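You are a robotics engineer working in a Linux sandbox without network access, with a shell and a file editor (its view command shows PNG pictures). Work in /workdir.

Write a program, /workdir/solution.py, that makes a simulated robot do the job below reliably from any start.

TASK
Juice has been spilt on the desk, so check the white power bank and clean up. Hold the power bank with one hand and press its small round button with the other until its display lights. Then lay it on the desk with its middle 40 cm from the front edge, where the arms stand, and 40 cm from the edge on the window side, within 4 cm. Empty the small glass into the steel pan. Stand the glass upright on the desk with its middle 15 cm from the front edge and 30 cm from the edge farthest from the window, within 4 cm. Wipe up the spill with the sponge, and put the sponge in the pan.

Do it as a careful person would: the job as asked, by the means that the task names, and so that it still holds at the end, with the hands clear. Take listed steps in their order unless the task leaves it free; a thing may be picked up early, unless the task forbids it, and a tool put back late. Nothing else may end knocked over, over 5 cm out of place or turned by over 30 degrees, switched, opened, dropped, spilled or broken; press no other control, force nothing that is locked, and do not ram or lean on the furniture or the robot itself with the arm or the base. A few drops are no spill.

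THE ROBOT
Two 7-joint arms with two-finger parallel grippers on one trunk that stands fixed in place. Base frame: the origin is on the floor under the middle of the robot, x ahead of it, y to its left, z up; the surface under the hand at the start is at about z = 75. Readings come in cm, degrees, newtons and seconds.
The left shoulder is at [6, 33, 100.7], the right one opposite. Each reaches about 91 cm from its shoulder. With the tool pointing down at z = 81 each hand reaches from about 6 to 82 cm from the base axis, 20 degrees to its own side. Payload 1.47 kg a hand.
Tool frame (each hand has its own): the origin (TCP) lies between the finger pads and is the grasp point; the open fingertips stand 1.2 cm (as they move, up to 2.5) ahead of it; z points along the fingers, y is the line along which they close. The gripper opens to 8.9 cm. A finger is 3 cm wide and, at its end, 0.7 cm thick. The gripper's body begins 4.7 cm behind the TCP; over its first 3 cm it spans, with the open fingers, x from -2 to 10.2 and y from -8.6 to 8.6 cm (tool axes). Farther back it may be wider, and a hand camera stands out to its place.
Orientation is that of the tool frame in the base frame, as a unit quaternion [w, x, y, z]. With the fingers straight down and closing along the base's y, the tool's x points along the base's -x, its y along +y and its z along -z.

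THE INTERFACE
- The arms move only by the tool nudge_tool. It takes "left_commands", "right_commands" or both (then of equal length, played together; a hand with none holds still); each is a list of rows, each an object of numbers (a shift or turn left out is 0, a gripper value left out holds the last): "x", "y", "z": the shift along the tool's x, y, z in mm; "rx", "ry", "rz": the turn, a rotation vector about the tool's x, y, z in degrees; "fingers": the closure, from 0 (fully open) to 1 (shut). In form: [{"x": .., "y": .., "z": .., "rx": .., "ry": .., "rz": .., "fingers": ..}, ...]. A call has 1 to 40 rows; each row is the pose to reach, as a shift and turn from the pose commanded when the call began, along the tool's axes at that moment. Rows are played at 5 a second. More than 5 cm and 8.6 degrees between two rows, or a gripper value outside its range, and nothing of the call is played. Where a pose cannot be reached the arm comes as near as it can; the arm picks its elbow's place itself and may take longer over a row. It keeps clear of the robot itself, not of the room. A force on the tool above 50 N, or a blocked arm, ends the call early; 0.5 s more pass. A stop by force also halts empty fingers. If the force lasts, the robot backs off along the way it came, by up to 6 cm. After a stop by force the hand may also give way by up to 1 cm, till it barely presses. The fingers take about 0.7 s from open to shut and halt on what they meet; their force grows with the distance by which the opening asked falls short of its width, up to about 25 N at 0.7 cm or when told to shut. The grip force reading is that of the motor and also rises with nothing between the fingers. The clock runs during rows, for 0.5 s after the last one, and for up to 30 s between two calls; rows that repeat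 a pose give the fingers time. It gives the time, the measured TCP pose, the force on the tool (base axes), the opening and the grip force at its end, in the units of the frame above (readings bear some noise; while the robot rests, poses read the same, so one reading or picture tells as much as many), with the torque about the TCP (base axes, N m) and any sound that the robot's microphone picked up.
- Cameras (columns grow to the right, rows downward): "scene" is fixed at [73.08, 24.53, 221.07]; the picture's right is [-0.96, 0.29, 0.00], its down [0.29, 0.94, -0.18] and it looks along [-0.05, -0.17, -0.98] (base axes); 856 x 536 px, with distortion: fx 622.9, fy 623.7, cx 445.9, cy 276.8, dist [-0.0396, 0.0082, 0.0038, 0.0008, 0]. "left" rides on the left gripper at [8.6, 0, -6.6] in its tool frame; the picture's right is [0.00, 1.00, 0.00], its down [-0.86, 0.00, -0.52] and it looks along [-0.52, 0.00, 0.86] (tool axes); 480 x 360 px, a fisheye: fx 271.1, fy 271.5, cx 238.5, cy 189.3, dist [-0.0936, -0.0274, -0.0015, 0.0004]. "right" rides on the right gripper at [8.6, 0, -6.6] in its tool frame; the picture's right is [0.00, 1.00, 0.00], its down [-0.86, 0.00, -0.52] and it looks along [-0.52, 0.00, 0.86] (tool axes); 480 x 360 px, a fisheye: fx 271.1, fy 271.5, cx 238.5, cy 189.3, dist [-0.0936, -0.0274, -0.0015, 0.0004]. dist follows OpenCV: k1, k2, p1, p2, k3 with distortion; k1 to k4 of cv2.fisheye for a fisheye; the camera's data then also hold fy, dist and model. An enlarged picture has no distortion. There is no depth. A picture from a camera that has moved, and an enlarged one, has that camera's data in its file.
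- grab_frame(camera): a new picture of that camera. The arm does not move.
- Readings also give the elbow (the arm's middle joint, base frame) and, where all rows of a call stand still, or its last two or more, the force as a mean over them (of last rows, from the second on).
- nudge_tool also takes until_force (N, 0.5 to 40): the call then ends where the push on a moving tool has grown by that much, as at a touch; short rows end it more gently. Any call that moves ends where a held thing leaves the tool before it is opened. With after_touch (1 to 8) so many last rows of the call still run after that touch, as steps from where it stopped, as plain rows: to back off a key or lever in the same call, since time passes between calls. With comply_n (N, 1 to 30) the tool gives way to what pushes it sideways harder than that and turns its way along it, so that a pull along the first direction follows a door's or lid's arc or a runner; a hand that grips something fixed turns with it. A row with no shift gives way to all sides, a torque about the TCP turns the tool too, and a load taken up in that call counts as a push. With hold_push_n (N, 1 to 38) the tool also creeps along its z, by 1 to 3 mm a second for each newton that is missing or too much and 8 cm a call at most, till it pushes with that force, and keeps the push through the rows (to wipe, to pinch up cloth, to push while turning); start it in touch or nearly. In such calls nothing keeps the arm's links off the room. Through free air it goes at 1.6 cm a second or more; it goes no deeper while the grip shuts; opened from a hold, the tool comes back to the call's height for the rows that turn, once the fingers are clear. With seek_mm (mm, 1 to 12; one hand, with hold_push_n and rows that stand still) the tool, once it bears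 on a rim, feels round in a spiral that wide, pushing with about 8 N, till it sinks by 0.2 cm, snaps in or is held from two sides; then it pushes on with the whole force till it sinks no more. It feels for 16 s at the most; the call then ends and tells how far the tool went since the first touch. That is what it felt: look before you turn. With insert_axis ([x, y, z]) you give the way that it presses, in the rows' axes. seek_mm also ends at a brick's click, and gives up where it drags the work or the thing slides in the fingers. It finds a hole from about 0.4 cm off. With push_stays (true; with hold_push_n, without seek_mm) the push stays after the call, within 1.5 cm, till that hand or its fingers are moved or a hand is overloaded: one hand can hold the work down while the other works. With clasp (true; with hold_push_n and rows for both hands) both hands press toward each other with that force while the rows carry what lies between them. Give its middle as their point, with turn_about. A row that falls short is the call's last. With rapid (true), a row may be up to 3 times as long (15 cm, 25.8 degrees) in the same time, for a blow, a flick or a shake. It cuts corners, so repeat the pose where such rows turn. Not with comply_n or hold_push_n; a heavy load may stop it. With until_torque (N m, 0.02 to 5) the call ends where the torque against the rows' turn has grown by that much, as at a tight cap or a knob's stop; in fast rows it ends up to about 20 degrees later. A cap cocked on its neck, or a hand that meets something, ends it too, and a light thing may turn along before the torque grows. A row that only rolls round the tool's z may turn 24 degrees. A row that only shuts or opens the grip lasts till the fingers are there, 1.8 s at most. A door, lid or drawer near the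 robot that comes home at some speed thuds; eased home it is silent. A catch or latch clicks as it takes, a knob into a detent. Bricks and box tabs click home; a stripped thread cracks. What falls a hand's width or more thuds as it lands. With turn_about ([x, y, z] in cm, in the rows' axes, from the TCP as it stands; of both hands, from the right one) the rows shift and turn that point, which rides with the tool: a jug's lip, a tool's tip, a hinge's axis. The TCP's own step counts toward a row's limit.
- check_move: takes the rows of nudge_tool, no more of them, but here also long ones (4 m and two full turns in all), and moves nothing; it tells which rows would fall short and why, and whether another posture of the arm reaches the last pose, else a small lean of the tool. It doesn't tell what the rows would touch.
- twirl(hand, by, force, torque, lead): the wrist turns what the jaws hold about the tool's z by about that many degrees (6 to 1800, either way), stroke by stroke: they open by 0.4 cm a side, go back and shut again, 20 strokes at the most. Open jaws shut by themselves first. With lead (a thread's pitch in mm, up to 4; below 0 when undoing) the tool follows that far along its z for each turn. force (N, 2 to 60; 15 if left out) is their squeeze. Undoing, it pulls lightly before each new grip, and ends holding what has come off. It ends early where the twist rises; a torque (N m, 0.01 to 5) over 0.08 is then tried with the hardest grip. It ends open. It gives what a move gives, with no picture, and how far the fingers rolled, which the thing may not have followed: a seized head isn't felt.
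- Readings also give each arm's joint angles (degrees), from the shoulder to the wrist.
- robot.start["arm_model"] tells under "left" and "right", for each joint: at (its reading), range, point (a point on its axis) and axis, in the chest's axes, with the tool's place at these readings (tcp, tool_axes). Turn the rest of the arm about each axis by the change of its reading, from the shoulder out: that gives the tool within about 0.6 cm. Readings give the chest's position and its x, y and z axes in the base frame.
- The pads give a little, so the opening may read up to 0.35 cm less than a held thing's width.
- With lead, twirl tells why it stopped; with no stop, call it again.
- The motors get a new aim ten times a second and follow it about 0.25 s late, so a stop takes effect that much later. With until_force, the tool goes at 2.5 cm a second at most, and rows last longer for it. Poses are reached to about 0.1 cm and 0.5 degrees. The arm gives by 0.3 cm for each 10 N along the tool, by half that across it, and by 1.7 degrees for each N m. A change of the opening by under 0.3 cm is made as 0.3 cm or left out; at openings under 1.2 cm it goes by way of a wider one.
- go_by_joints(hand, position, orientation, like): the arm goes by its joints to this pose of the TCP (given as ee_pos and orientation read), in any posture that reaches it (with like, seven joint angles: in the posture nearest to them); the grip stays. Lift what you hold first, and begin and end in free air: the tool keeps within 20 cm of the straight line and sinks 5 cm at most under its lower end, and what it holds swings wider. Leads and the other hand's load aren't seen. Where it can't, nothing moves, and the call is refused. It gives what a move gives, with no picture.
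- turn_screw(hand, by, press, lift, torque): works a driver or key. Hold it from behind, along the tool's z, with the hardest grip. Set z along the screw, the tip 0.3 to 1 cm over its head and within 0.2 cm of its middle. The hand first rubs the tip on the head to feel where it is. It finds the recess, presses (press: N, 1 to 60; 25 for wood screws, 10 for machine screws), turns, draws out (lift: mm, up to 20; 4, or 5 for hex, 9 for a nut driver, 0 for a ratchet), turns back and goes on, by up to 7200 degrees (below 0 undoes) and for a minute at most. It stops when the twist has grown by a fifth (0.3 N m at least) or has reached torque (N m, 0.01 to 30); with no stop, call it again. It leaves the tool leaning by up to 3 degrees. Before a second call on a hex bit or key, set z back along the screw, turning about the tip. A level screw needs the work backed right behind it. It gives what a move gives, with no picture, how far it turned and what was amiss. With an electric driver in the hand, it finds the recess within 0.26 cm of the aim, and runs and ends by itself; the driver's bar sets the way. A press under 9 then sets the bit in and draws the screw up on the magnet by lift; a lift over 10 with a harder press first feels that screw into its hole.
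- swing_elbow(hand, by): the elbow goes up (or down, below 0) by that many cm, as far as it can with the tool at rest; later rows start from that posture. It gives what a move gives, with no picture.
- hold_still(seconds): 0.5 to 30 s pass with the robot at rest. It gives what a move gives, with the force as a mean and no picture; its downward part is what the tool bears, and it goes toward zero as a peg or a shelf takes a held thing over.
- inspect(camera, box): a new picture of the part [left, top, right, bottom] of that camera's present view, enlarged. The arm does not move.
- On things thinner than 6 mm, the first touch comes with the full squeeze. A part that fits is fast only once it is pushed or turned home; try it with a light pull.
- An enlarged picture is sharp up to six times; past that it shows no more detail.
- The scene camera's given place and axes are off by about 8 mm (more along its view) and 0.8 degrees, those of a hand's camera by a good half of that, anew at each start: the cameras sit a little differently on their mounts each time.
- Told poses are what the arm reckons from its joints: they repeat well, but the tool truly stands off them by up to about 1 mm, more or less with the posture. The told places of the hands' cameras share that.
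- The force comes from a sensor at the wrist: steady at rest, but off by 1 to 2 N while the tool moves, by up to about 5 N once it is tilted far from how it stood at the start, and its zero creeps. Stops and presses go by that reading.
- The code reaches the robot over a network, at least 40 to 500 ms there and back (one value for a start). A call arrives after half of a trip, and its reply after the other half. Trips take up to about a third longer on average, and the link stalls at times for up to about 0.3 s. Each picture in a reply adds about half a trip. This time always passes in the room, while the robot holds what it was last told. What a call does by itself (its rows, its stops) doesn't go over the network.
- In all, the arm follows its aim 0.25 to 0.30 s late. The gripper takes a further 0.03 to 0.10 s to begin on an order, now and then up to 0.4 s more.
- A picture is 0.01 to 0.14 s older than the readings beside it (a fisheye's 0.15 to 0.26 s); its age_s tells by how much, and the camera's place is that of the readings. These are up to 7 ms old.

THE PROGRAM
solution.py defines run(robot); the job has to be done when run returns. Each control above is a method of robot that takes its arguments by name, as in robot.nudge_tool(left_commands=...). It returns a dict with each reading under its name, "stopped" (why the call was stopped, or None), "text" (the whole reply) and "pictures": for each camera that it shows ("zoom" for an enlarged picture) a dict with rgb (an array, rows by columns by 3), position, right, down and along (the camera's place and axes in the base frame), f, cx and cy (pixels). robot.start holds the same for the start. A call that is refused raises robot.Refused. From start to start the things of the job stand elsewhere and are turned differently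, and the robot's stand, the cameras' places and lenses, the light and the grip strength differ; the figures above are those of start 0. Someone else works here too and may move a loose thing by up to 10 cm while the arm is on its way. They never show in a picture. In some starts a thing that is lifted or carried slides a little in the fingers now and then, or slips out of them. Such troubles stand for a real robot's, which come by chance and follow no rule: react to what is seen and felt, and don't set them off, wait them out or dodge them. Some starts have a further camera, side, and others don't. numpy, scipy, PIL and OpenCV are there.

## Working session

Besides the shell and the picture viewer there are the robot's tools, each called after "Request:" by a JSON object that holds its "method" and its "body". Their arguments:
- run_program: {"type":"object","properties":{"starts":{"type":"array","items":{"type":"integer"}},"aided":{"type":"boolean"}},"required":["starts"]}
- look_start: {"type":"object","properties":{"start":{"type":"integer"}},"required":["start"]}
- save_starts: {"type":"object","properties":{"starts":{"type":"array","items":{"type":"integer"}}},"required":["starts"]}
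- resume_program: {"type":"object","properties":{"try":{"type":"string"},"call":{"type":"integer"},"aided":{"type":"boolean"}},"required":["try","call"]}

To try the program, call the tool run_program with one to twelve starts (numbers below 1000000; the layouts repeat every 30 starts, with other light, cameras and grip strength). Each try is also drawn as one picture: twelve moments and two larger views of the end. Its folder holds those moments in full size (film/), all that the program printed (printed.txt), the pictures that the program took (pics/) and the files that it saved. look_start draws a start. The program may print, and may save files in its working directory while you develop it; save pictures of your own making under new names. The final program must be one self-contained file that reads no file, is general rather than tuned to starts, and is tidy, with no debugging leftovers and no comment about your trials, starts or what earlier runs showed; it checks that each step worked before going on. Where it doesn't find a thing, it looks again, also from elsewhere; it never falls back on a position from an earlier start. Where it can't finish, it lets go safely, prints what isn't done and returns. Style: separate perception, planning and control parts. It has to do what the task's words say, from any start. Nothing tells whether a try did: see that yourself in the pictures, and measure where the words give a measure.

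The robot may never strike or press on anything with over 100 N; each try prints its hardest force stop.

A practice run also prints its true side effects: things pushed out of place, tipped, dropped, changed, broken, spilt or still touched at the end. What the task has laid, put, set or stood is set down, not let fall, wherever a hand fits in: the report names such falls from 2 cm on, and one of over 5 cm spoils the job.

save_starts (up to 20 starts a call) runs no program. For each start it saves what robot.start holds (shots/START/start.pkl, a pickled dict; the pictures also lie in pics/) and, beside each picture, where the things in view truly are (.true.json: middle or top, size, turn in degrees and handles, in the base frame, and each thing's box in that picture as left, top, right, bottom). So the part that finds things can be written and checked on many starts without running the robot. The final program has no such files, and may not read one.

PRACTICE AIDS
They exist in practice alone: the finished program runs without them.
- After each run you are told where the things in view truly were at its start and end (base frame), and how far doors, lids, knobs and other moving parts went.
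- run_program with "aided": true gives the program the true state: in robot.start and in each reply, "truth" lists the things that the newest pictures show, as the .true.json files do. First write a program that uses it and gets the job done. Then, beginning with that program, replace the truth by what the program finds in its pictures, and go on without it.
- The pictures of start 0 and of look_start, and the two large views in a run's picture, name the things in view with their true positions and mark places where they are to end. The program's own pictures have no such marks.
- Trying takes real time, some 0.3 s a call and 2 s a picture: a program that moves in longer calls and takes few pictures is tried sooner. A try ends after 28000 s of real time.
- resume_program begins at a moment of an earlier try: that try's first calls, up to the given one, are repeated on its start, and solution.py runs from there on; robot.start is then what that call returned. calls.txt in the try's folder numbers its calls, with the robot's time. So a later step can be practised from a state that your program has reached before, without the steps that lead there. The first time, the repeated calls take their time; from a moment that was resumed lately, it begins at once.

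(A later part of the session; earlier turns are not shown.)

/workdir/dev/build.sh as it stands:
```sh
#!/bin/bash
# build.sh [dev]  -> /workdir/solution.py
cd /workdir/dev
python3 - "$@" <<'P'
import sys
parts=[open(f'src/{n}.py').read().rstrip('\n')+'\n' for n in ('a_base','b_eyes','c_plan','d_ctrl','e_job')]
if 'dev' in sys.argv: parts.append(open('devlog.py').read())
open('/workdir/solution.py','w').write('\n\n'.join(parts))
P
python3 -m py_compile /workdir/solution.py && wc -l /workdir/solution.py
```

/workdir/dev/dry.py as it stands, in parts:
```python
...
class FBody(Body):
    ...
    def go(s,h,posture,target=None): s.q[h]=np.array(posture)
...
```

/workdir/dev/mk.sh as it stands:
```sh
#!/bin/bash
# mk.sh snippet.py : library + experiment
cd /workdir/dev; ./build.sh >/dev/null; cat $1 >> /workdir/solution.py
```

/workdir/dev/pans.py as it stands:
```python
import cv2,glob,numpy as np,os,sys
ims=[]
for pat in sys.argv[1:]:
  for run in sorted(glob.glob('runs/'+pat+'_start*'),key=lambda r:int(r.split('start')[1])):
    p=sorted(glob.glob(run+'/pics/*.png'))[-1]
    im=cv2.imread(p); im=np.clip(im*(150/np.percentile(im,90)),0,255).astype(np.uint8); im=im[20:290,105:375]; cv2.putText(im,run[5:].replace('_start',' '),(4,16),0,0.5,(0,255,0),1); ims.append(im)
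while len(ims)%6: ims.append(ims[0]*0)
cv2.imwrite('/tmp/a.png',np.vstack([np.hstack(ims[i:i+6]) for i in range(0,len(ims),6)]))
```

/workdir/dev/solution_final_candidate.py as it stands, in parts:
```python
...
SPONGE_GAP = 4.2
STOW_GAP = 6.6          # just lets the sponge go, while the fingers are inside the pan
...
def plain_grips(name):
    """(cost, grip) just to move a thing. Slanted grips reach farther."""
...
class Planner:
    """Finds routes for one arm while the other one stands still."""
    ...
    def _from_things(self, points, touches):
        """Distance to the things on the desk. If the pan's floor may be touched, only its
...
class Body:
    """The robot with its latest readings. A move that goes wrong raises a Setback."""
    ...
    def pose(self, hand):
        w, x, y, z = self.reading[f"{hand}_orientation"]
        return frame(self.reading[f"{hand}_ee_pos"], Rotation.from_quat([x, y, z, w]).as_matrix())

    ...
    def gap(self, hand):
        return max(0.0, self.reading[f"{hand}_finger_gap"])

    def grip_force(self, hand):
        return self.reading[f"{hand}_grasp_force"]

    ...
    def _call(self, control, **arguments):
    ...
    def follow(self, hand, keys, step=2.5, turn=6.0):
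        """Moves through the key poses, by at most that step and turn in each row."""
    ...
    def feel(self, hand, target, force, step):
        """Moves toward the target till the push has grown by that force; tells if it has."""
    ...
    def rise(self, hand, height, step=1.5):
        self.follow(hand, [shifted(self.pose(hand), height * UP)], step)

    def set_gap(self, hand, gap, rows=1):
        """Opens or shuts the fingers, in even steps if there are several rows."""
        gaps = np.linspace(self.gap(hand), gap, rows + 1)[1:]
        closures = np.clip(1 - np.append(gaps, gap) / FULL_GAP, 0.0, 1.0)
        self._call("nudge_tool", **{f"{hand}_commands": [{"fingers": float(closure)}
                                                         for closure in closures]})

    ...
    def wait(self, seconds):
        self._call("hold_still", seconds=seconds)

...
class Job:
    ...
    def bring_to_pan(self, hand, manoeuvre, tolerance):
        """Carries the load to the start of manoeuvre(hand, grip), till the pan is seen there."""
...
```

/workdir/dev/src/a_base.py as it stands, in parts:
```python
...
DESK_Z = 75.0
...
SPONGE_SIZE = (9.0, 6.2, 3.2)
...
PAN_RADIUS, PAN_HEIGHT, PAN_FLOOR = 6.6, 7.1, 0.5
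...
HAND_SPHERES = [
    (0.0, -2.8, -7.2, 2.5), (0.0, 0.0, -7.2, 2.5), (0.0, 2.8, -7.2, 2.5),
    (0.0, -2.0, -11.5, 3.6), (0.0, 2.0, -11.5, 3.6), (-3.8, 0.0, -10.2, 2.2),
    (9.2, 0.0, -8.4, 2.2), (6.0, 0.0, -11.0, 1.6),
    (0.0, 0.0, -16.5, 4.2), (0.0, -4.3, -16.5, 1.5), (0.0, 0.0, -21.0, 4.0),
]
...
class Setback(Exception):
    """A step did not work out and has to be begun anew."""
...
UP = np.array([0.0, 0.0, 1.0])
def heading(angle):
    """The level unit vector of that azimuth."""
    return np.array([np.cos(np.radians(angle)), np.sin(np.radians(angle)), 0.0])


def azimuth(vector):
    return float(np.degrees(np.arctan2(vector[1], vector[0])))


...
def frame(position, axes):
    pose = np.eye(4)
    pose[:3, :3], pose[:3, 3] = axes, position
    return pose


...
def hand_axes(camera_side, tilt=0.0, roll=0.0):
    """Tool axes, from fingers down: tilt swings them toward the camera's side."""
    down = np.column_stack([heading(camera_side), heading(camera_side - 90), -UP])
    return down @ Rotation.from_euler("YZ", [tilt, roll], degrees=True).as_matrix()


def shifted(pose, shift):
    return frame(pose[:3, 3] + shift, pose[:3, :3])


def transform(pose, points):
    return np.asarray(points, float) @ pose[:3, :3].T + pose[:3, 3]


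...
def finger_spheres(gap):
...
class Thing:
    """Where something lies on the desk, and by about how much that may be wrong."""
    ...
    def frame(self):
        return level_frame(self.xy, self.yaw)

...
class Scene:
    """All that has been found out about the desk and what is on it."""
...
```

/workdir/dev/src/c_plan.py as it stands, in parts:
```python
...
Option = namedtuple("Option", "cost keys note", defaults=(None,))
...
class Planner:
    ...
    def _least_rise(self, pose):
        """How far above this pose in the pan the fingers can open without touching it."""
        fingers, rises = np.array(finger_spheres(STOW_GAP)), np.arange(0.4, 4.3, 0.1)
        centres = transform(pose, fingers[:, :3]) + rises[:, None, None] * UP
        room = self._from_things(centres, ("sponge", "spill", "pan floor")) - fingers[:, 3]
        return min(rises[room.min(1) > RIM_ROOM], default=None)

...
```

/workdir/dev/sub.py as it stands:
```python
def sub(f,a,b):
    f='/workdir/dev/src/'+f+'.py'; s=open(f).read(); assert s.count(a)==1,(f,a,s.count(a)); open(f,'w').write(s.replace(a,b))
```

Request:
{"method": "resume_program", "body": {"try": "024_start424", "call": 117, "aided": true}}

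```text
start 424: the program ran to its end; ended at 293 s after 17 calls; force stops 0; side effects: none; picture: runs/025_start424/film.png
truly, at the start (base frame, cm): power bank middle [59.8, -16.6, 76.2], turned 8.0 degrees; power bank button middle [54.1, -16.0, 77.5], slid to -0.0 (shut 0.0, open 0.1); repair desk top [77.2, 0.0, 75.0], turned -90.0 degrees; small glass middle [56.5, 17.4, 78.6], turned 154.0 degrees; milk pan middle [96.9, 16.7, 79.9], turned 22.0 degrees; sponge middle [39.8, 27.6, 76.6]; spare pan top [89.8, 14.2, 75.5], turned 22.0 degrees
truly, at the end (base frame, cm): power bank middle [74.0, -20.3, 76.2], turned -120.0 degrees; power bank button middle [78.0, -16.1, 77.5], slid to -0.0 (shut 0.0, open 0.1); repair desk top [77.2, 0.0, 75.0], turned -90.0 degrees; small glass middle [49.4, 29.8, 78.6], turned -71.0 degrees; milk pan middle [96.8, 16.7, 79.9], turned 22.0 degrees; sponge middle [89.5, 14.3, 77.1]; spare pan top [89.8, 14.2, 75.5], turned 22.0 degrees; cook lever middle [104.8, -8.4, 82.8], slid to -0.0 (shut 0.0, open 1.2); hob plug middle [108.3, 39.0, 82.5], turned -48.0 degrees; click pen middle [77.2, 43.0, 75.8], turned -104.0 degrees; lead connector middle [115.5, 28.0, 110.9], turned -87.0 degrees; lid latch middle [96.3, -20.9, 92.2], turned to -0.0 degrees (shut 0.0, open 60.0); induction hob middle [100.0, 46.5, 78.5], turned 92.0 degrees; appliance lead middle [120.6, 15.1, 111.0]; cutting mat middle [92.9, 48.0, 75.1], turned -87.0 degrees; hob cord middle [103.9, 47.9, 80.9]
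truly, parts that move: power bank button slides from 0 (shut) to 1 (open) mm: -0 at the start, -0 to 0.5 on the way, -0 at the end; lid latch turns from 0 (shut) to 60 (open) degrees: -0 at the start, -0 to -0 on the way, -0 at the end; cook lever slides from 0 (shut) to 12 (open) mm: -0 at the start, -0 to -0 on the way, -0 at the end; rice cooker lid turns from 0 (shut) to 93 (open) degrees: -0 at the start, -0 to -0 on the way, -0 at the end
[[ 0.73 -0.22  0.65 89.44]
 [-0.16 -0.98 -0.15 14.3 ]
 [ 0.67  0.   -0.74 80.55]
 [ 0.    0.    0.    1.  ]]
start [89.44, 14.3, 80.55] gap 4.32 4.2 F [0.1, -0.2, -0.2] sponge [89.5, 14.2, 77.7] [76.5, 76.5, 76.4, 76.5] pan [96.9, 16.7, 79.9] 22.0
5.0 [89.44, 14.3, 80.5] gap 5.16 3.6 F [0.0, -0.2, 0.0] sponge [89.4, 14.2, 77.8] [76.6, 76.6, 76.5, 76.5] pan [96.9, 16.7, 79.9] 22.0
5.5 [89.44, 14.3, 80.46] gap 5.57 2.3 F [0.1, -0.2, -0.5] sponge [89.4, 14.3, 77.9] [76.6, 76.7, 76.6, 76.6] pan [96.9, 16.7, 79.9] 22.0
5.9 [89.44, 14.29, 80.57] gap 5.97 1.5 F [0.0, -0.2, -0.4] sponge [89.3, 14.3, 78.1] [76.8, 76.9, 79.4, 79.4] pan [96.9, 16.7, 79.9] 22.0
6.25 [89.44, 14.28, 80.55] gap 6.29 1.0 F [-0.2, -0.3, -0.4] sponge [89.3, 14.3, 78.2] [77.0, 79.3, 79.2, 76.9] pan [96.9, 16.7, 79.9] 22.0
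6.6 [89.45, 14.29, 80.56] gap 6.55 0.0 F [-0.1, -0.2, 0.0] sponge [89.5, 14.3, 77.1] [77.2, 77.2, 77.3, 75.8] pan [96.8, 16.7, 79.9] 22.0
risen [89.45, 14.3, 82.15] gap 6.55 0.0 F [-0.1, -0.3, -0.2] sponge [89.5, 14.3, 77.1] [77.2, 77.2, 77.3, 75.8] pan [96.8, 16.7, 79.9] 22.0
opened [89.46, 14.3, 82.16] gap 7.92 0.1 F [-0.1, -0.3, -0.2] sponge [89.5, 14.3, 77.1] [77.2, 77.2, 77.3, 75.8] pan [96.8, 16.7, 79.9] 22.0
up [89.38, 14.22, 91.19] gap 7.92 0.1 F [-0.1, -0.2, 0.0] sponge [89.5, 14.3, 77.1] [77.2, 77.2, 77.3, 75.8] pan [96.8, 16.7, 79.9] 22.0
```

```bash
cd /workdir; cp dev/solution_final_candidate.py solution.py; python3 - <<'E'
import cv2,glob,numpy as np
P=sorted(glob.glob('runs/025_start424/pics/*left.png')); print(len(P)); P=P[-9:]
ims=[]
for p in P:
    im=cv2.imread(p); im=np.clip(im*(150/np.percentile(im,90)),0,255).astype(np.uint8); ims.append(im)
cv2.imwrite('/tmp/a.png',np.vstack([np.hstack(ims[i:i+3]) for i in (0,3,6)]))
E
```

```text
9
```

View /tmp/a.png

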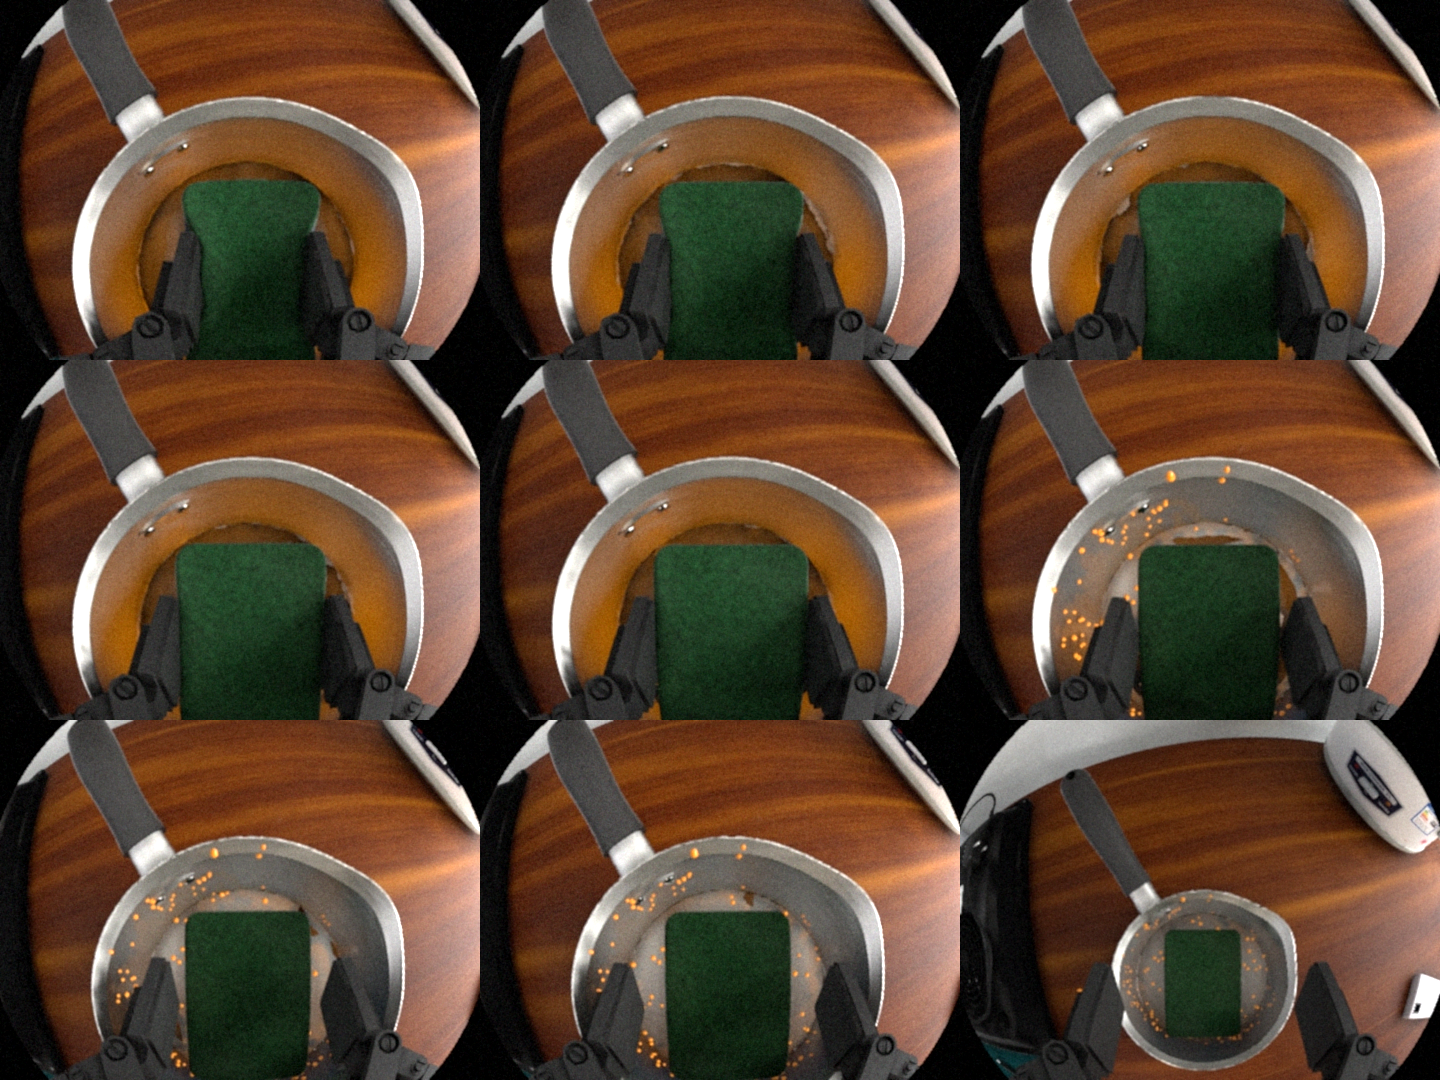

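```bash
cd /workdir/dev; cat > /tmp/t_dip.py <<'E'
exec(open('/workdir/dev/ptest.py').read())
sc=Scene(); sc.things['pan']=Thing([80,0],0.0); P=Planner(None,sc); pan=sc.things['pan']
def room(pose,sph,rise):
    sph=np.array(sph); c=transform(pose,sph[:,:3])+rise*UP
    return (P._from_things(c,("sponge","spill","pan floor"))-sph[:,3]).min()
for cost,grip in plain_grips('sponge')[:5]:
  for pitch in (0.,10.,20.):
    own_side,middle=azimuth(grip[:3,1])+90,SPONGE_SIZE[2]/2*UP; out=[]
    for short in (0,.4,.8):
        axes=hand_axes(0,pitch)@hand_axes(own_side).T; centre=np.append(pan.xy,DESK_Z+PAN_FLOOR)+middle-short*heading(0)
        bottom=frame(centre-axes@middle,axes)@grip; R=np.arange(0,4.3,.1)
        f=lambda sph,m:min([r for r in R if room(bottom,sph,r)>m],default=9)
        out.append('open %.1f shut %.1f hand %.1f/%.1f'%(f(finger_spheres(STOW_GAP),.82),f(finger_spheres(SPONGE_GAP+.2),.82),f(HAND_SPHERES,.82),f(HAND_SPHERES,.45)))
    print('tilt %2.0f pitch %2.0f'%(cost*30,pitch),' | '.join(out))
E
python3 /tmp/t_dip.py; cat > /tmp/x1.py <<'E'


def run(robot):
    b=Body(robot); h='left'
    def note(tag):
        r=b._call('grab_frame',camera=h); T={t['name']:t for t in r.get('truth') or []}
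        s=T.get('sponge',{}); p=T.get('milk pan',{})
        print(tag,b.reading['left_ee_pos'],'gap',b.gap(h),b.grip_force(h),'F',b.reading['left_ft_force'],'sponge',s.get('centre'),'pan',p.get('centre'),p.get('yaw'))
    here=b.pose(h)
    print(b.feel(h,shifted(here,-0.8*UP),2.5,0.25)); note('dipped')
    b.wait(1.5); note('w1'); b.wait(2.0); note('w2')
    b.follow(h,[here],step=0.3); note('back')
    b.set_gap(h,6.6,rows=10); note('released')
    b.rise(h,1.6,step=0.3); b.set_gap(h,7.8,rows=8); b.rise(h,9,step=1.0); note('up')
E
./mk.sh /tmp/x1.py
```

```text
tilt  0 pitch  0 open 0.1 shut 0.0 hand 0.0/0.0 | open 0.1 shut 0.0 hand 0.0/0.0 | open 0.2 shut 0.0 hand 0.0/0.0
tilt  0 pitch 10 open 0.3 shut 0.0 hand 0.0/0.0 | open 0.3 shut 0.0 hand 0.0/0.0 | open 0.3 shut 0.0 hand 0.0/0.0
tilt  0 pitch 20 open 0.6 shut 0.2 hand 0.0/0.0 | open 1.1 shut 0.4 hand 0.0/0.0 | open 1.5 shut 0.6 hand 0.0/0.0
tilt 18 pitch  0 open 0.2 shut 0.0 hand 0.0/0.0 | open 0.3 shut 0.0 hand 0.0/0.0 | open 0.5 shut 0.0 hand 0.0/0.0
tilt 18 pitch 10 open 0.6 shut 0.3 hand 0.0/0.0 | open 1.2 shut 0.5 hand 0.0/0.0 | open 1.5 shut 0.7 hand 0.0/0.0
tilt 18 pitch 20 open 1.8 shut 1.2 hand 0.3/0.0 | open 2.0 shut 1.3 hand 0.3/0.0 | open 2.2 shut 1.4 hand 0.3/0.0
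tilt 30 pitch  0 open 0.4 shut 0.0 hand 0.0/0.0 | open 0.7 shut 0.2 hand 0.0/0.0 | open 1.1 shut 0.4 hand 0.0/0.0
tilt 30 pitch 10 open 1.3 shut 0.9 hand 0.1/0.0 | open 1.6 shut 1.0 hand 0.2/0.0 | open 1.9 shut 1.1 hand 0.2/0.0
tilt 30 pitch 20 open 2.2 shut 1.7 hand 1.2/0.8 | open 2.5 shut 1.8 hand 1.2/0.8 | open 2.6 shut 1.8 hand 1.2/0.8
tilt 42 pitch  0 open 0.9 shut 0.7 hand 0.1/0.0 | open 1.3 shut 0.9 hand 0.2/0.0 | open 1.6 shut 1.0 hand 0.2/0.0
tilt 42 pitch 10 open 1.9 shut 1.6 hand 1.2/0.8 | open 2.2 shut 1.7 hand 1.2/0.8 | open 2.4 shut 1.7 hand 1.2/0.8
tilt 42 pitch 20 open 2.8 shut 2.4 hand 2.3/1.9 | open 2.9 shut 2.4 hand 2.2/1.8 | open 3.1 shut 2.4 hand 2.0/1.6
tilt 52 pitch  0 open 1.9 shut 1.5 hand 1.0/0.7 | open 2.1 shut 1.5 hand 1.0/0.7 | open 2.3 shut 1.6 hand 1.0/0.6
tilt 52 pitch 10 open 2.8 shut 2.3 hand 2.1/1.8 | open 2.9 shut 2.3 hand 2.0/1.6 | open 3.0 shut 2.5 hand 1.8/1.4
tilt 52 pitch 20 open 3.6 shut 3.1 hand 3.2/2.7 | open 3.7 shut 3.2 hand 2.9/2.4 | open 3.7 shut 3.5 hand 2.5/1.9
```

Request:
{"method": "resume_program", "body": {"try": "024_start424", "call": 117, "aided": true}}

```text
start 424: the program ran to its end; ended at 295 s after 14 calls; force stops 0; side effects: none; picture: runs/026_start424/film.png
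truly, at the start (base frame, cm): power bank middle [59.8, -16.6, 76.2], turned 8.0 degrees; power bank button middle [54.1, -16.0, 77.5], slid to -0.0 (shut 0.0, open 0.1); repair desk top [77.2, 0.0, 75.0], turned -90.0 degrees; small glass middle [56.5, 17.4, 78.6], turned 154.0 degrees; milk pan middle [96.9, 16.7, 79.9], turned 22.0 degrees; sponge middle [39.8, 27.6, 76.6]; spare pan top [89.8, 14.2, 75.5], turned 22.0 degrees
truly, at the end (base frame, cm): power bank middle [74.0, -20.3, 76.2], turned -120.0 degrees; power bank button middle [78.0, -16.1, 77.5], slid to -0.0 (shut 0.0, open 0.1); repair desk top [77.2, 0.0, 75.0], turned -90.0 degrees; small glass middle [49.4, 29.8, 78.6], turned -71.0 degrees; milk pan middle [96.9, 16.7, 79.9], turned 22.0 degrees; sponge middle [89.6, 14.2, 77.1]; spare pan top [89.8, 14.2, 75.5], turned 22.0 degrees; cook lever middle [104.8, -8.4, 82.8], slid to -0.0 (shut 0.0, open 1.2); hob plug middle [108.3, 39.0, 82.5], turned -48.0 degrees; click pen middle [77.2, 43.0, 75.8], turned -104.0 degrees; lead connector middle [115.5, 28.0, 110.9], turned -87.0 degrees; lid latch middle [96.3, -20.9, 92.2], turned to -0.0 degrees (shut 0.0, open 60.0); induction hob middle [100.0, 46.5, 78.5], turned 92.0 degrees; appliance lead middle [120.6, 15.1, 111.0]; cutting mat middle [92.9, 48.0, 75.1], turned -87.0 degrees; hob cord middle [103.9, 47.9, 80.9]
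truly, parts that move: power bank button slides from 0 (shut) to 1 (open) mm: -0 at the start, -0 to -0 on the way, -0 at the end; cook lever slides from 0 (shut) to 12 (open) mm: -0 at the start, -0 to -0 on the way, -0 at the end; pen button slides from 0 (shut) to 5 (open) mm: -0 at the start, -0 to -0 on the way, -0 at the end; lid latch turns from 0 (shut) to 60 (open) degrees: -0 at the start, -0 to -0 on the way, -0 at the end; rice cooker lid turns from 0 (shut) to 93 (open) degrees: -0 at the start, -0 to -0 on the way, -0 at the end
False
dipped [89.47, 14.28, 79.88] gap 4.35 5.4 F [-0.2, -0.1, 1.5] sponge [89.5, 14.2, 77.2] pan [96.9, 16.7, 79.9] 22.0
w1 [89.44, 14.3, 79.8] gap 4.35 4.9 F [-0.2, -0.1, 1.9] sponge [89.5, 14.2, 77.2] pan [96.9, 16.7, 79.9] 22.0
w2 [89.44, 14.3, 79.8] gap 4.35 5.6 F [-0.2, -0.2, 1.8] sponge [89.5, 14.2, 77.2] pan [96.9, 16.7, 79.9] 22.0
back [89.48, 14.3, 80.44] gap 4.32 4.5 F [-0.2, -0.1, -0.7] sponge [89.5, 14.2, 77.6] pan [96.9, 16.7, 79.9] 22.0
released [89.47, 14.25, 80.52] gap 6.61 0.0 F [-0.2, -0.4, 0.1] sponge [89.6, 14.2, 77.1] pan [96.9, 16.7, 79.9] 22.0
up [89.46, 14.3, 91.04] gap 7.63 0.1 F [-0.1, -0.4, 0.1] sponge [89.6, 14.2, 77.1] pan [96.9, 16.7, 79.9] 22.0
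```

```bash
cd /workdir; cp dev/solution_final_candidate.py solution.py; python3 - <<'E'
import cv2,glob,numpy as np
P=sorted(glob.glob('runs/026_start424/pics/*left.png'))[-6:]
ims=[]
for p in P:
    im=cv2.imread(p); im=np.clip(im*(150/np.percentile(im,90)),0,255).astype(np.uint8); ims.append(im)
cv2.imwrite('/tmp/a.png',np.vstack([np.hstack(ims[i:i+3]) for i in (0,3)]))
E
```

```text
(no output)
```

View /tmp/a.png

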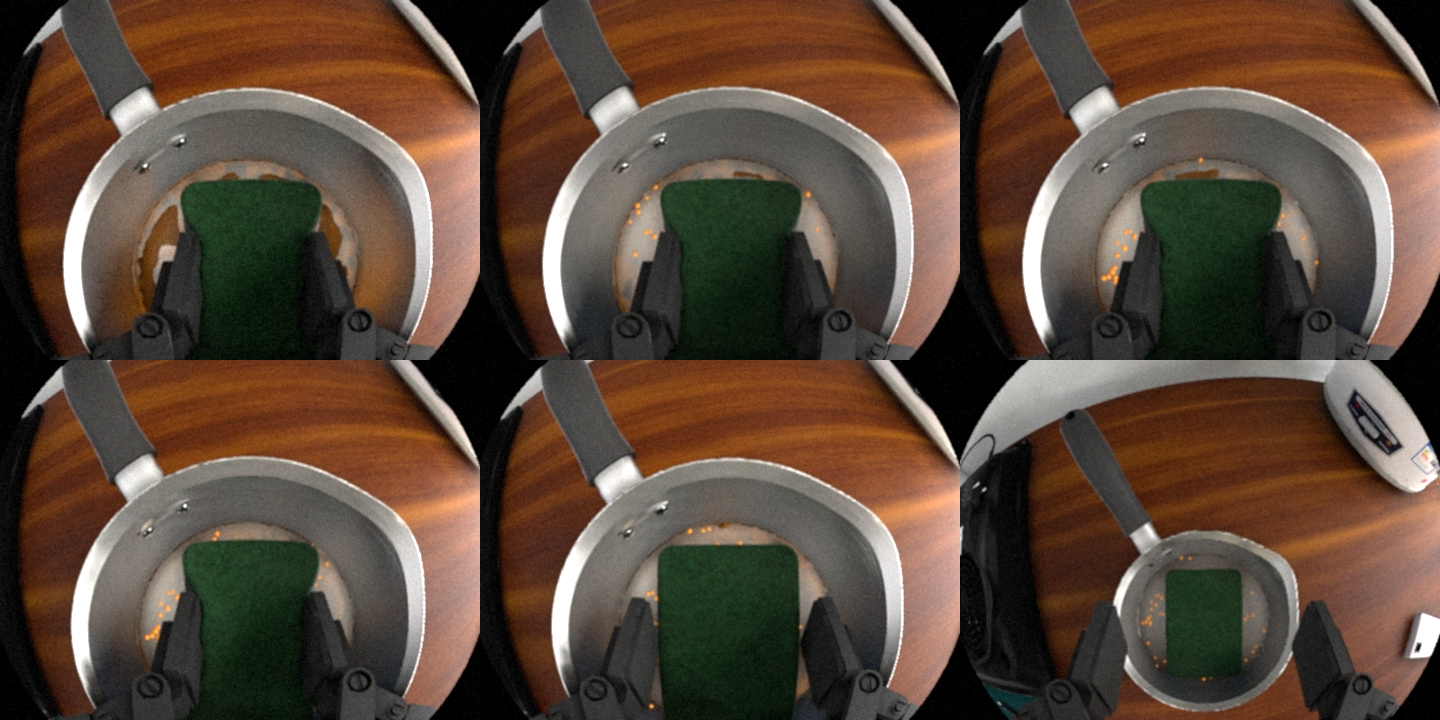

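```bash
cd /workdir/dev; python3 - <<'E'
from sub import sub
sub('c_plan','''    def _least_rise(self, pose):
        """How far above this pose in the pan the fingers can open without touching it."""
        fingers, rises = np.array(finger_spheres(STOW_GAP)), np.arange(0.4, 4.3, 0.1)
''','''    def _least_rise(self, pose, gap):
        """How far above this pose in the pan the fingers, that far apart, stay clear of it."""
        fingers, rises = np.array(finger_spheres(gap)), np.arange(0.4, 4.3, 0.1)
''')
sub('c_plan','''        as far as the hand fits in."""
''','''        as far as the opened hand fits in. The note is how much deeper it fits while shut."""
''')
sub('c_plan','''            rise = self._least_rise(bottom)
            if rise:
''','''            rise, dipped = (self._least_rise(bottom, gap) for gap in (STOW_GAP, SPONGE_GAP))
            if rise and dipped:
''')
sub('c_plan','options.append(Option(cost, keys))','options.append(Option(cost, keys, rise - dipped))')
sub('c_plan','# between the opened fingers and the pan, which a touch would tip','# between the fingers and the pan, which a touch would tip')
sub('e_job','''        _, above, inside = self.bring_to_pan(hand, self.planner.stow, 0.2).keys
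        self.body.follow(hand, [above])
        self.body.feel(hand, inside, 2.5, 0.25)
        if self.body.pose(hand)[2, 3] > inside[2, 3] + 1.0:
            raise Setback("the sponge did not go into the pan")
''','''        """Dips the sponge to soak up the juice, which would else splash, and lets it go."""
        route = self.bring_to_pan(hand, self.planner.stow, 0.2)
        _, above, inside = route.keys
        self.body.follow(hand, [above])
        self.body.feel(hand, shifted(inside, -route.note * UP), 2.5, 0.25)
        depth = inside[2, 3] - self.body.pose(hand)[2, 3]
        if depth < -1.0:
            raise Setback("the sponge did not go into the pan")
        self.body.wait(4.0)
        self.body.rise(hand, max(0.0, depth), step=0.3)
''')
E
grep -n "options.append(Option(cost, keys" src/c_plan.py; sed -n '/def _least_rise/,/def stowing_grips/p' src/c_plan.py; awk 'length>100' src/*.py; python3 dry.py 3 4 21 0 | tail -8; ./build.sh dev
```

```text
304:            options.append(Option(cost, keys, (Hold(name, grip), turn)))
419:                options.append(Option(cost, keys, rise - dipped))
    def _least_rise(self, pose, gap):
        """How far above this pose in the pan the fingers, that far apart, stay clear of it."""
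        fingers, rises = np.array(finger_spheres(gap)), np.arange(0.4, 4.3, 0.1)
        centres = transform(pose, fingers[:, :3]) + rises[:, None, None] * UP
        room = self._from_things(centres, ("sponge", "spill", "pan floor")) - fingers[:, 3]
        return min(rises[room.min(1) > RIM_ROOM], default=None)

    def stow(self, hand, grip):
        """The sponge comes from where the pan shows beyond it, and goes down into the pan
        as far as the opened hand fits in. The note is how much deeper it fits while shut."""
        pan, options = self.scene.things["pan"], []
        own_side, middle = azimuth(grip[:3, 1]) + 90, SPONGE_SIZE[2] / 2 * UP
        for turn, pitch, short in product(range(-88, 89, 22), (0.0, -10.0, -4.0, 4.0, 10.0, 20.0),
                                          (0.0, 0.4, 0.8)):
            side = self._bearing(hand, pan.xy) + turn
            axes = hand_axes(side, pitch) @ hand_axes(own_side).T
            centre = np.append(pan.xy, DESK_Z + PAN_FLOOR) + middle - short * heading(side)
            bottom = frame(centre - axes @ middle, axes) @ grip
            rise, dipped = (self._least_rise(bottom, gap) for gap in (STOW_GAP, SPONGE_GAP))
            if rise and dipped:
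                above = shifted(bottom, (PAN_HEIGHT + 2.5) * UP)
                keys = [shifted(above, 3.5 * UP - STAND_OFF * heading(side)), above,
                        shifted(bottom, rise * UP)]
                cost = abs(turn) / 90 + abs(pitch) / 12 + short + rise ** 3
                options.append(Option(cost, keys, rise - dipped))
        return Manoeuvre(options, STOW_GAP, ("spill", "pan floor"))

    def stowing_grips(self, hand):
3 8s stow l d87.7 grip52 hand48 fall 1.6; ok
4 5s stow l d85.9 grip42 hand42 fall 1.3; ok
21 8s swing; swing; stow l d89.0 grip52 hand48 fall 2.0; ok
0 5s stow l d61.8 grip0 hand0 fall 0.4; ok
1782 /workdir/solution.py
```

Request:
{"method": "run_program", "body": {"starts": [424,423,321,33,47,441], "aided": true}}

```text
start 424: the program ran to its end; ended at 311 s after 133 calls; force stops 0; side effects: none; picture: runs/027_start424/film.png
truly, at the start (base frame, cm): power bank middle [59.8, -16.6, 76.2], turned 8.0 degrees; power bank button middle [54.1, -16.0, 77.5], slid to -0.0 (shut 0.0, open 0.1); repair desk top [77.2, 0.0, 75.0], turned -90.0 degrees; small glass middle [56.5, 17.4, 78.6], turned 154.0 degrees; milk pan middle [96.9, 16.7, 79.9], turned 22.0 degrees; sponge middle [39.8, 27.6, 76.6]; spare pan top [89.8, 14.2, 75.5], turned 22.0 degrees
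truly, at the end (base frame, cm): power bank middle [73.9, -20.5, 76.2], turned -119.0 degrees; power bank button middle [77.9, -16.3, 77.5], slid to -0.0 (shut 0.0, open 0.1); repair desk top [77.2, 0.0, 75.0], turned -90.0 degrees; small glass middle [49.5, 29.8, 78.6], turned -77.0 degrees; milk pan middle [96.9, 16.7, 79.9], turned 22.0 degrees; sponge middle [89.7, 14.2, 77.1]; spare pan top [89.8, 14.2, 75.5], turned 22.0 degrees
truly, parts that move: power bank button slides from 0 (shut) to 1 (open) mm: -0 at the start, -0 to 0.4 on the way, -0 at the end; lid latch turns from 0 (shut) to 60 (open) degrees: -0 at the start, -0 to -0 on the way, -0 at the end; cook lever slides from 0 (shut) to 12 (open) mm: -0 at the start, -0 to -0 on the way, -0 at the end; rice cooker lid turns from 0 (shut) to 93 (open) degrees: -0 at the start, -0 to -0 on the way, -0 at the end; pen button slides from 0 (shut) to 5 (open) mm: -0 at the start, -0 to -0 on the way, -0 at the end
The job is done.
sim time 310.5 calls 133 pics 27

start 423: the program ran to its end; ended at 282 s after 138 calls; force stops 0; side effects: none; picture: runs/027_start423/film.png
truly, at the start (base frame, cm): power bank middle [46.0, -39.6, 76.2], turned 178.0 degrees; repair desk top [82.2, 0.0, 75.0], turned -90.0 degrees; small glass middle [44.9, 31.0, 78.6], turned -178.0 degrees; milk pan middle [95.6, 11.7, 79.9], turned 42.0 degrees; sponge middle [65.1, -4.6, 76.6]; spare pan top [89.8, 7.0, 75.5], turned 42.0 degrees
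truly, at the end (base frame, cm): power bank middle [79.7, -20.5, 76.2], turned -135.0 degrees; power bank button middle [84.7, -17.5, 77.5], slid to -0.0 (shut 0.0, open 0.1); repair desk top [82.2, 0.0, 75.0], turned -90.0 degrees; small glass middle [54.4, 29.7, 78.6], turned -178.0 degrees; milk pan middle [95.6, 11.7, 79.9], turned 42.0 degrees; sponge middle [89.5, 7.1, 77.1]; spare pan top [89.8, 7.0, 75.5], turned 42.0 degrees
truly, parts that move: power bank button slides from 0 (shut) to 1 (open) mm: -0 at the start, -0 to 0.4 on the way, -0 at the end; lid latch turns from 0 (shut) to 60 (open) degrees: -0 at the start, -0 to -0 on the way, -0 at the end; cook lever slides from 0 (shut) to 12 (open) mm: -0 at the start, -0 to -0 on the way, -0 at the end; rice cooker lid turns from 0 (shut) to 93 (open) degrees: -0 at the start, -0 to -0 on the way, -0 at the end; pen button slides from 0 (shut) to 5 (open) mm: -0 at the start, -0 to -0 on the way, -0 at the end
The job is done.
sim time 281.8 calls 138 pics 27

start 321: the program ran to its end; ended at 464 s after 203 calls; force stops 0; side effects: none; picture: runs/027_start321/film.png
truly, at the start (base frame, cm): power bank middle [51.4, -31.1, 76.2], turned -66.0 degrees; repair desk top [77.2, -5.0, 75.0], turned -90.0 degrees; small glass middle [53.4, 47.7, 78.6], turned -68.0 degrees; milk pan middle [83.5, 6.1, 79.9], turned -173.0 degrees; sponge middle [61.6, 12.6, 76.6]; spare pan top [91.0, 6.6, 75.5], turned -173.0 degrees
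truly, at the end (base frame, cm): power bank middle [74.2, -24.9, 76.2], turned -105.0 degrees; power bank button middle [77.1, -19.8, 77.5], slid to -0.0 (shut 0.0, open 0.1); repair desk top [77.2, -5.0, 75.0], turned -90.0 degrees; small glass middle [49.3, 25.1, 78.6], turned -80.0 degrees; milk pan middle [83.5, 6.1, 79.9], turned -173.0 degrees; sponge middle [90.3, 6.8, 77.1]; spare pan top [91.0, 6.6, 75.5], turned -173.0 degrees
truly, parts that move: power bank button slides from 0 (shut) to 1 (open) mm: -0 at the start, -0 to 0.5 on the way, -0 at the end; lid latch turns from 0 (shut) to 60 (open) degrees: -0 at the start, -0 to -0 on the way, -0 at the end; cook lever slides from 0 (shut) to 12 (open) mm: -0 at the start, -0 to -0 on the way, -0 at the end; rice cooker lid turns from 0 (shut) to 93 (open) degrees: -0 at the start, -0 to -0 on the way, -0 at the end; pen button slides from 0 (shut) to 5 (open) mm: -0 at the start, -0 to -0 on the way, -0 at the end
Setback: the right hand was stopped: stopped in row 5 (right hand): the held thing left the tool; the commanded pose is now the measured one.
Setback: the right hand was stopped: stopped in row 5 (right hand): the held thing left the tool; the commanded pose is now the measured one.
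Setback: the right hand was stopped: stopped in row 10 (right hand): the held thing left the tool; the commanded pose is now the measured one.
Setback: the right hand was stopped: stopped in row 5 (right hand): the held thing left the tool; the commanded pose is now the measured one.
The job is done.
sim time 463.7 calls 203 pics 41

start 33: the program ran to its end; ended at 347 s after 138 calls; force stops 0; side effects: none; picture: runs/027_start33/film.png
truly, at the start (base frame, cm): power bank middle [46.0, -39.6, 76.2], turned 178.0 degrees; power bank button middle [51.7, -41.2, 77.5], slid to -0.0 (shut 0.0, open 0.1); repair desk top [82.2, 0.0, 75.0], turned -90.0 degrees; small glass middle [44.9, 31.0, 78.6], turned -178.0 degrees; milk pan middle [95.6, 11.7, 79.9], turned 42.0 degrees; sponge middle [65.1, -4.6, 76.6]; spare pan top [89.8, 7.0, 75.5], turned 42.0 degrees
truly, at the end (base frame, cm): power bank middle [79.1, -20.7, 76.2], turned -149.0 degrees; power bank button middle [84.7, -19.0, 77.5], slid to -0.0 (shut 0.0, open 0.1); repair desk top [82.2, 0.0, 75.0], turned -90.0 degrees; small glass middle [54.7, 29.7, 78.6], turned -179.0 degrees; milk pan middle [95.6, 11.7, 79.9], turned 42.0 degrees; sponge middle [89.7, 7.0, 77.1]; spare pan top [89.8, 7.0, 75.5], turned 42.0 degrees
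truly, parts that move: power bank button slides from 0 (shut) to 1 (open) mm: -0 at the start, -0 to 0.5 on the way, -0 at the end; lid latch turns from 0 (shut) to 60 (open) degrees: -0 at the start, -0 to -0 on the way, -0 at the end; cook lever slides from 0 (shut) to 12 (open) mm: -0 at the start, -0 to -0 on the way, -0 at the end; rice cooker lid turns from 0 (shut) to 93 (open) degrees: -0 at the start, -0 to -0 on the way, -0 at the end; pen button slides from 0 (shut) to 5 (open) mm: -0 at the start, -0 to -0 on the way, -0 at the end
The job is done.
sim time 346.9 calls 138 pics 27

start 47: the program ran to its end; ended at 319 s after 133 calls; force stops 0; side effects: none; picture: runs/027_start47/film.png
truly, at the start (base frame, cm): power bank middle [40.4, -29.9, 76.2], turned -34.0 degrees; power bank button middle [36.5, -25.6, 77.5], slid to -0.0 (shut 0.0, open 0.1); repair desk top [72.2, -5.0, 75.0], turned -90.0 degrees; small glass middle [35.4, 38.0, 78.6], turned -9.0 degrees; milk pan middle [86.1, 8.9, 79.9], turned 93.0 degrees; sponge middle [59.0, -8.0, 76.6]; spare pan top [86.1, 1.4, 75.5], turned 93.0 degrees
truly, at the end (base frame, cm): power bank middle [69.9, -25.3, 76.2], turned -120.0 degrees; power bank button middle [74.0, -21.2, 77.5], slid to -0.0 (shut 0.0, open 0.1); repair desk top [72.2, -5.0, 75.0], turned -90.0 degrees; small glass middle [44.7, 24.4, 78.6], turned -49.0 degrees; milk pan middle [86.1, 8.9, 79.9], turned 93.0 degrees; sponge middle [85.6, 1.7, 77.1]; spare pan top [86.1, 1.4, 75.5], turned 93.0 degrees
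truly, parts that move: power bank button slides from 0 (shut) to 1 (open) mm: -0 at the start, -0 to 0.3 on the way, -0 at the end; lid latch turns from 0 (shut) to 60 (open) degrees: -0 at the start, -0 to -0 on the way, -0 at the end; cook lever slides from 0 (shut) to 12 (open) mm: -0 at the start, -0 to -0 on the way, -0 at the end; rice cooker lid turns from 0 (shut) to 93 (open) degrees: -0 at the start, -0 to -0 on the way, -0 at the end; pen button slides from 0 (shut) to 5 (open) mm: -0 at the start, -0 to -0 on the way, -0 at the end
The job is done.
sim time 319.0 calls 133 pics 27

start 441: the program ran to its end; ended at 286 s after 134 calls; force stops 0; side effects: none; picture: runs/027_start441/film.png
truly, at the start (base frame, cm): power bank middle [51.4, -31.1, 76.2], turned -66.0 degrees; power bank button middle [50.4, -25.3, 77.5], slid to -0.0 (shut 0.0, open 0.1); repair desk top [77.2, -5.0, 75.0], turned -90.0 degrees; small glass middle [53.4, 47.7, 78.6], turned -68.0 degrees; milk pan middle [83.5, 6.1, 79.9], turned -173.0 degrees; sponge middle [61.6, 12.6, 76.6]; spare pan top [91.0, 6.6, 75.5], turned -173.0 degrees
truly, at the end (base frame, cm): power bank middle [74.6, -25.2, 76.2], turned -120.0 degrees; power bank button middle [78.6, -21.0, 77.5], slid to -0.0 (shut 0.0, open 0.1); repair desk top [77.2, -5.0, 75.0], turned -90.0 degrees; small glass middle [49.1, 24.6, 78.6], turned -99.0 degrees; milk pan middle [83.5, 6.1, 79.9], turned -173.0 degrees; sponge middle [90.3, 6.8, 77.1]; spare pan top [91.0, 6.6, 75.5], turned -173.0 degrees
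truly, parts that move: power bank button slides from 0 (shut) to 1 (open) mm: -0 at the start, -0 to 0.3 on the way, -0 at the end; lid latch turns from 0 (shut) to 60 (open) degrees: -0 at the start, -0 to -0 on the way, -0 at the end; cook lever slides from 0 (shut) to 12 (open) mm: -0 at the start, -0 to -0 on the way, -0 at the end; rice cooker lid turns from 0 (shut) to 93 (open) degrees: -0 at the start, -0 to -0 on the way, -0 at the end; pen button slides from 0 (shut) to 5 (open) mm: -0 at the start, -0 to -0 on the way, -0 at the end
The job is done.
sim time 285.7 calls 134 pics 27
```

```bash
cd /workdir; python3 dev/pans.py 027; grep -n -B3 "held thing left" runs/027_start321/trace.txt | cut -c1-175; echo; for r in runs/0{11,12,13,14,15,17,23,24,27}_start*; do n=$(grep -c "left the tool\|is not in the" $r/printed.txt); [ $n -gt 0 ] && echo -n "${r#runs/}:$n "; done; echo; ls -d runs/0{11,12,13,14,15,17,23,24,27}_start* | wc -l; for s in 424 423 321 33 47 441; do grep "stow_sponge " runs/027_start$s/trace.txt | sed -n 2,4p | cut -c1-120; done
```

```text
19-19 check_bank>fetch>take nudge r t 36.1 [52.37, -32.85, 77.71] F [0.1, -0.2, 0.2] gap 8.87 0.0 q [-10, 27, 1, 115, 28, 57, 38] 
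20-20 check_bank>fetch>take nudge r t 38.9 [52.35, -32.87, 77.73] F [-0.2, 1.2, 0.0] gap 6.6 22.8 q [-10, 27, 0, 115, 27, 57, 38] 
21-21 check_bank>fetch>take nudge r t 40.9 [52.44, -32.89, 81.73] F [0.0, 0.2, -3.9] gap 6.6 22.3 q [-10, 22, 0, 114, 26, 62, 40] 
22:23 check_bank>light_display>carry nudge r t 43.4 [48.1, -29.59, 81.74] F [0.3, -0.1, 0.1] gap 0.0 19.0 q [-8, 11, 1, 132, 36, 51, 49] stopped in row 5 (right hand): the hel
--
34-35 check_bank>fetch>take nudge r t 68.8 [51.31, -32.22, 77.69] F [0.3, -0.3, 0.1] gap 8.87 0.0 q [-9, 24, 0, 119, 30, 55, 40] 
35-36 check_bank>fetch>take nudge r t 71.6 [51.29, -32.22, 77.7] F [0.1, -0.2, 0.3] gap 6.6 22.7 q [-9, 24, 0, 119, 30, 55, 40] 
36-37 check_bank>fetch>take nudge r t 73.6 [51.29, -32.22, 81.65] F [0.3, 0.0, -3.6] gap 6.6 22.8 q [-9, 20, 0, 119, 28, 60, 42] 
37:39 check_bank>light_display>carry nudge r t 76.8 [46.02, -27.98, 81.78] F [0.3, -0.3, 0.0] gap 3.37 3.6 q [-6, 6, 2, 139, 41, 46, 53] stopped in row 5 (right hand): the hel
--
64-66 check_bank>light_display>park>travel go_by l t 135.8 [49.71, 10.69, 105.58] F [-0.5, -0.2, -0.1] gap 0.0 18.7 q [27, -2, -2, 105, 4, 72, 67] 
65-67 check_bank>light_display>park>travel go_by l t 138.3 [33.0, 33.04, 107.99] F [-0.2, -0.4, -0.2] gap 0.0 18.8 q [0, -41, 0, 133, 0, 88, 0] 
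66-68 check_bank>light_display nudge l t 140.3 [33.04, 33.0, 108.01] F [-0.3, -0.4, -0.1] gap 8.87 0.0 q [0, -40, 0, 133, 0, 88, 0] 
67:70 check_bank>lay_at_goal>lay>carry nudge r t 144.2 [66.42, -27.22, 81.86] F [-0.1, 0.0, 0.1] gap 0.0 18.5 q [1, 32, -2, 103, 42, 43, 81] stopped in row 10 (right hand): th
--
81-84 check_bank>settle>fetch>take nudge r t 172.8 [61.23, -25.95, 77.32] F [-0.4, -0.1, -0.1] gap 8.87 0.1 q [7, 32, 0, 107, -1, 41, -69] 
82-85 check_bank>settle>fetch>take nudge r t 176.1 [61.23, -25.97, 77.36] F [-1.5, 0.2, 2.0] gap 6.6 22.9 q [6, 32, 1, 108, 0, 41, -70] 
83-86 check_bank>settle>fetch>take nudge r t 178.1 [61.22, -25.93, 81.38] F [-0.1, -0.2, -3.9] gap 6.6 22.4 q [6, 27, 1, 107, 0, 46, -70] 
84:88 check_bank>settle>lay_at_goal>lay>carry nudge r t 180.7 [67.41, -25.47, 81.45] F [-0.3, 0.0, 0.2] gap 0.0 18.3 q [3, 38, 5, 89, -4, 53, -88] stopped in row 5 (right hand

011_start16:2 013_start22:1 013_start9:3 014_start29:1 014_start31:2 015_start321:1 015_start327:1 017_start44:1 023_start1047:1 027_start321:4 
91
116 clean_up>stow_sponge nudge l t 272.5 [89.41, 14.35, 80.14] F [-0.1, -0.2, -0.3] gap 4.35 4.3 q [12, 75, 1, 45, -2, 1
117 clean_up>stow_sponge hold_ r t 277.4 [33.01, -33.0, 107.96] F [-0.1, -0.2, 0.8] gap 8.87 0.0 q [0, -41, 0, 133, 0, 8
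118 clean_up>stow_sponge nudge l t 278.7 [89.4, 14.36, 80.61] F [-0.3, -0.3, -0.8] gap 4.35 4.6 q [12, 74, 1, 45, -2, 19
121 clean_up>stow_sponge nudge l t 248.8 [89.24, 7.16, 80.34] F [0.1, -0.4, 1.8] gap 4.32 4.6 q [19, 81, -4, 36, 8, 15, 
122 clean_up>stow_sponge hold_ r t 253.5 [33.04, -32.99, 107.95] F [-0.2, 0.3, 0.6] gap 8.88 0.0 q [0, -41, 0, 133, 0, 8
123 clean_up>stow_sponge nudge l t 254.7 [89.24, 7.17, 80.96] F [0.3, -0.2, -0.2] gap 4.28 4.2 q [19, 80, -5, 37, 8, 16,
186 clean_up>stow_sponge nudge l t 422.7 [89.71, 7.15, 80.85] F [-0.2, -0.3, 0.0] gap 4.28 4.3 q [5, 88, 40, 30, -65, 19
187 clean_up>stow_sponge hold_ r t 427.7 [32.99, -33.02, 108.05] F [0.3, 0.2, 0.3] gap 8.87 0.0 q [0, -41, 0, 133, 0, 88
188 clean_up>stow_sponge nudge l t 429.3 [89.71, 7.21, 81.71] F [-0.3, -0.8, -0.4] gap 4.28 4.5 q [5, 87, 40, 32, -65, 1
121 clean_up>stow_sponge nudge l t 306.0 [89.37, 7.05, 80.4] F [-1.7, 1.1, -1.9] gap 4.32 4.4 q [19, 82, -5, 34, 7, 16, 
122 clean_up>stow_sponge hold_ r t 311.1 [32.99, -32.98, 108.01] F [0.5, -0.1, 0.0] gap 8.88 0.0 q [0, -41, 0, 133, 0, 8
123 clean_up>stow_sponge nudge l t 312.8 [89.37, 7.04, 81.06] F [-1.9, 1.2, -2.7] gap 4.32 4.0 q [19, 81, -5, 35, 7, 16,
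116 clean_up>stow_sponge nudge l t 279.2 [85.28, 1.84, 80.3] F [0.1, -0.1, -0.3] gap 4.08 4.8 q [24, 73, -6, 47, 10, 18,
117 clean_up>stow_sponge hold_ r t 284.2 [33.0, -32.99, 108.01] F [0.1, -0.3, 0.3] gap 8.89 0.0 q [0, -41, 0, 133, 0, 88
118 clean_up>stow_sponge nudge l t 286.0 [85.24, 1.86, 80.96] F [0.0, -0.4, -0.5] gap 4.08 5.4 q [24, 72, -6, 48, 10, 18
117 clean_up>stow_sponge nudge l t 251.5 [89.57, 7.02, 80.94] F [1.1, 0.2, -0.2] gap 4.32 4.2 q [28, 85, -28, 33, 52, 15
118 clean_up>stow_sponge hold_ r t 256.2 [33.03, -33.03, 108.01] F [0.0, -0.2, 0.0] gap 8.88 0.0 q [0, -41, 0, 133, 0, 8
119 clean_up>stow_sponge nudge l t 257.6 [89.59, 7.03, 81.76] F [0.7, 0.1, 0.0] gap 4.32 4.3 q [28, 84, -28, 35, 52, 15,
```

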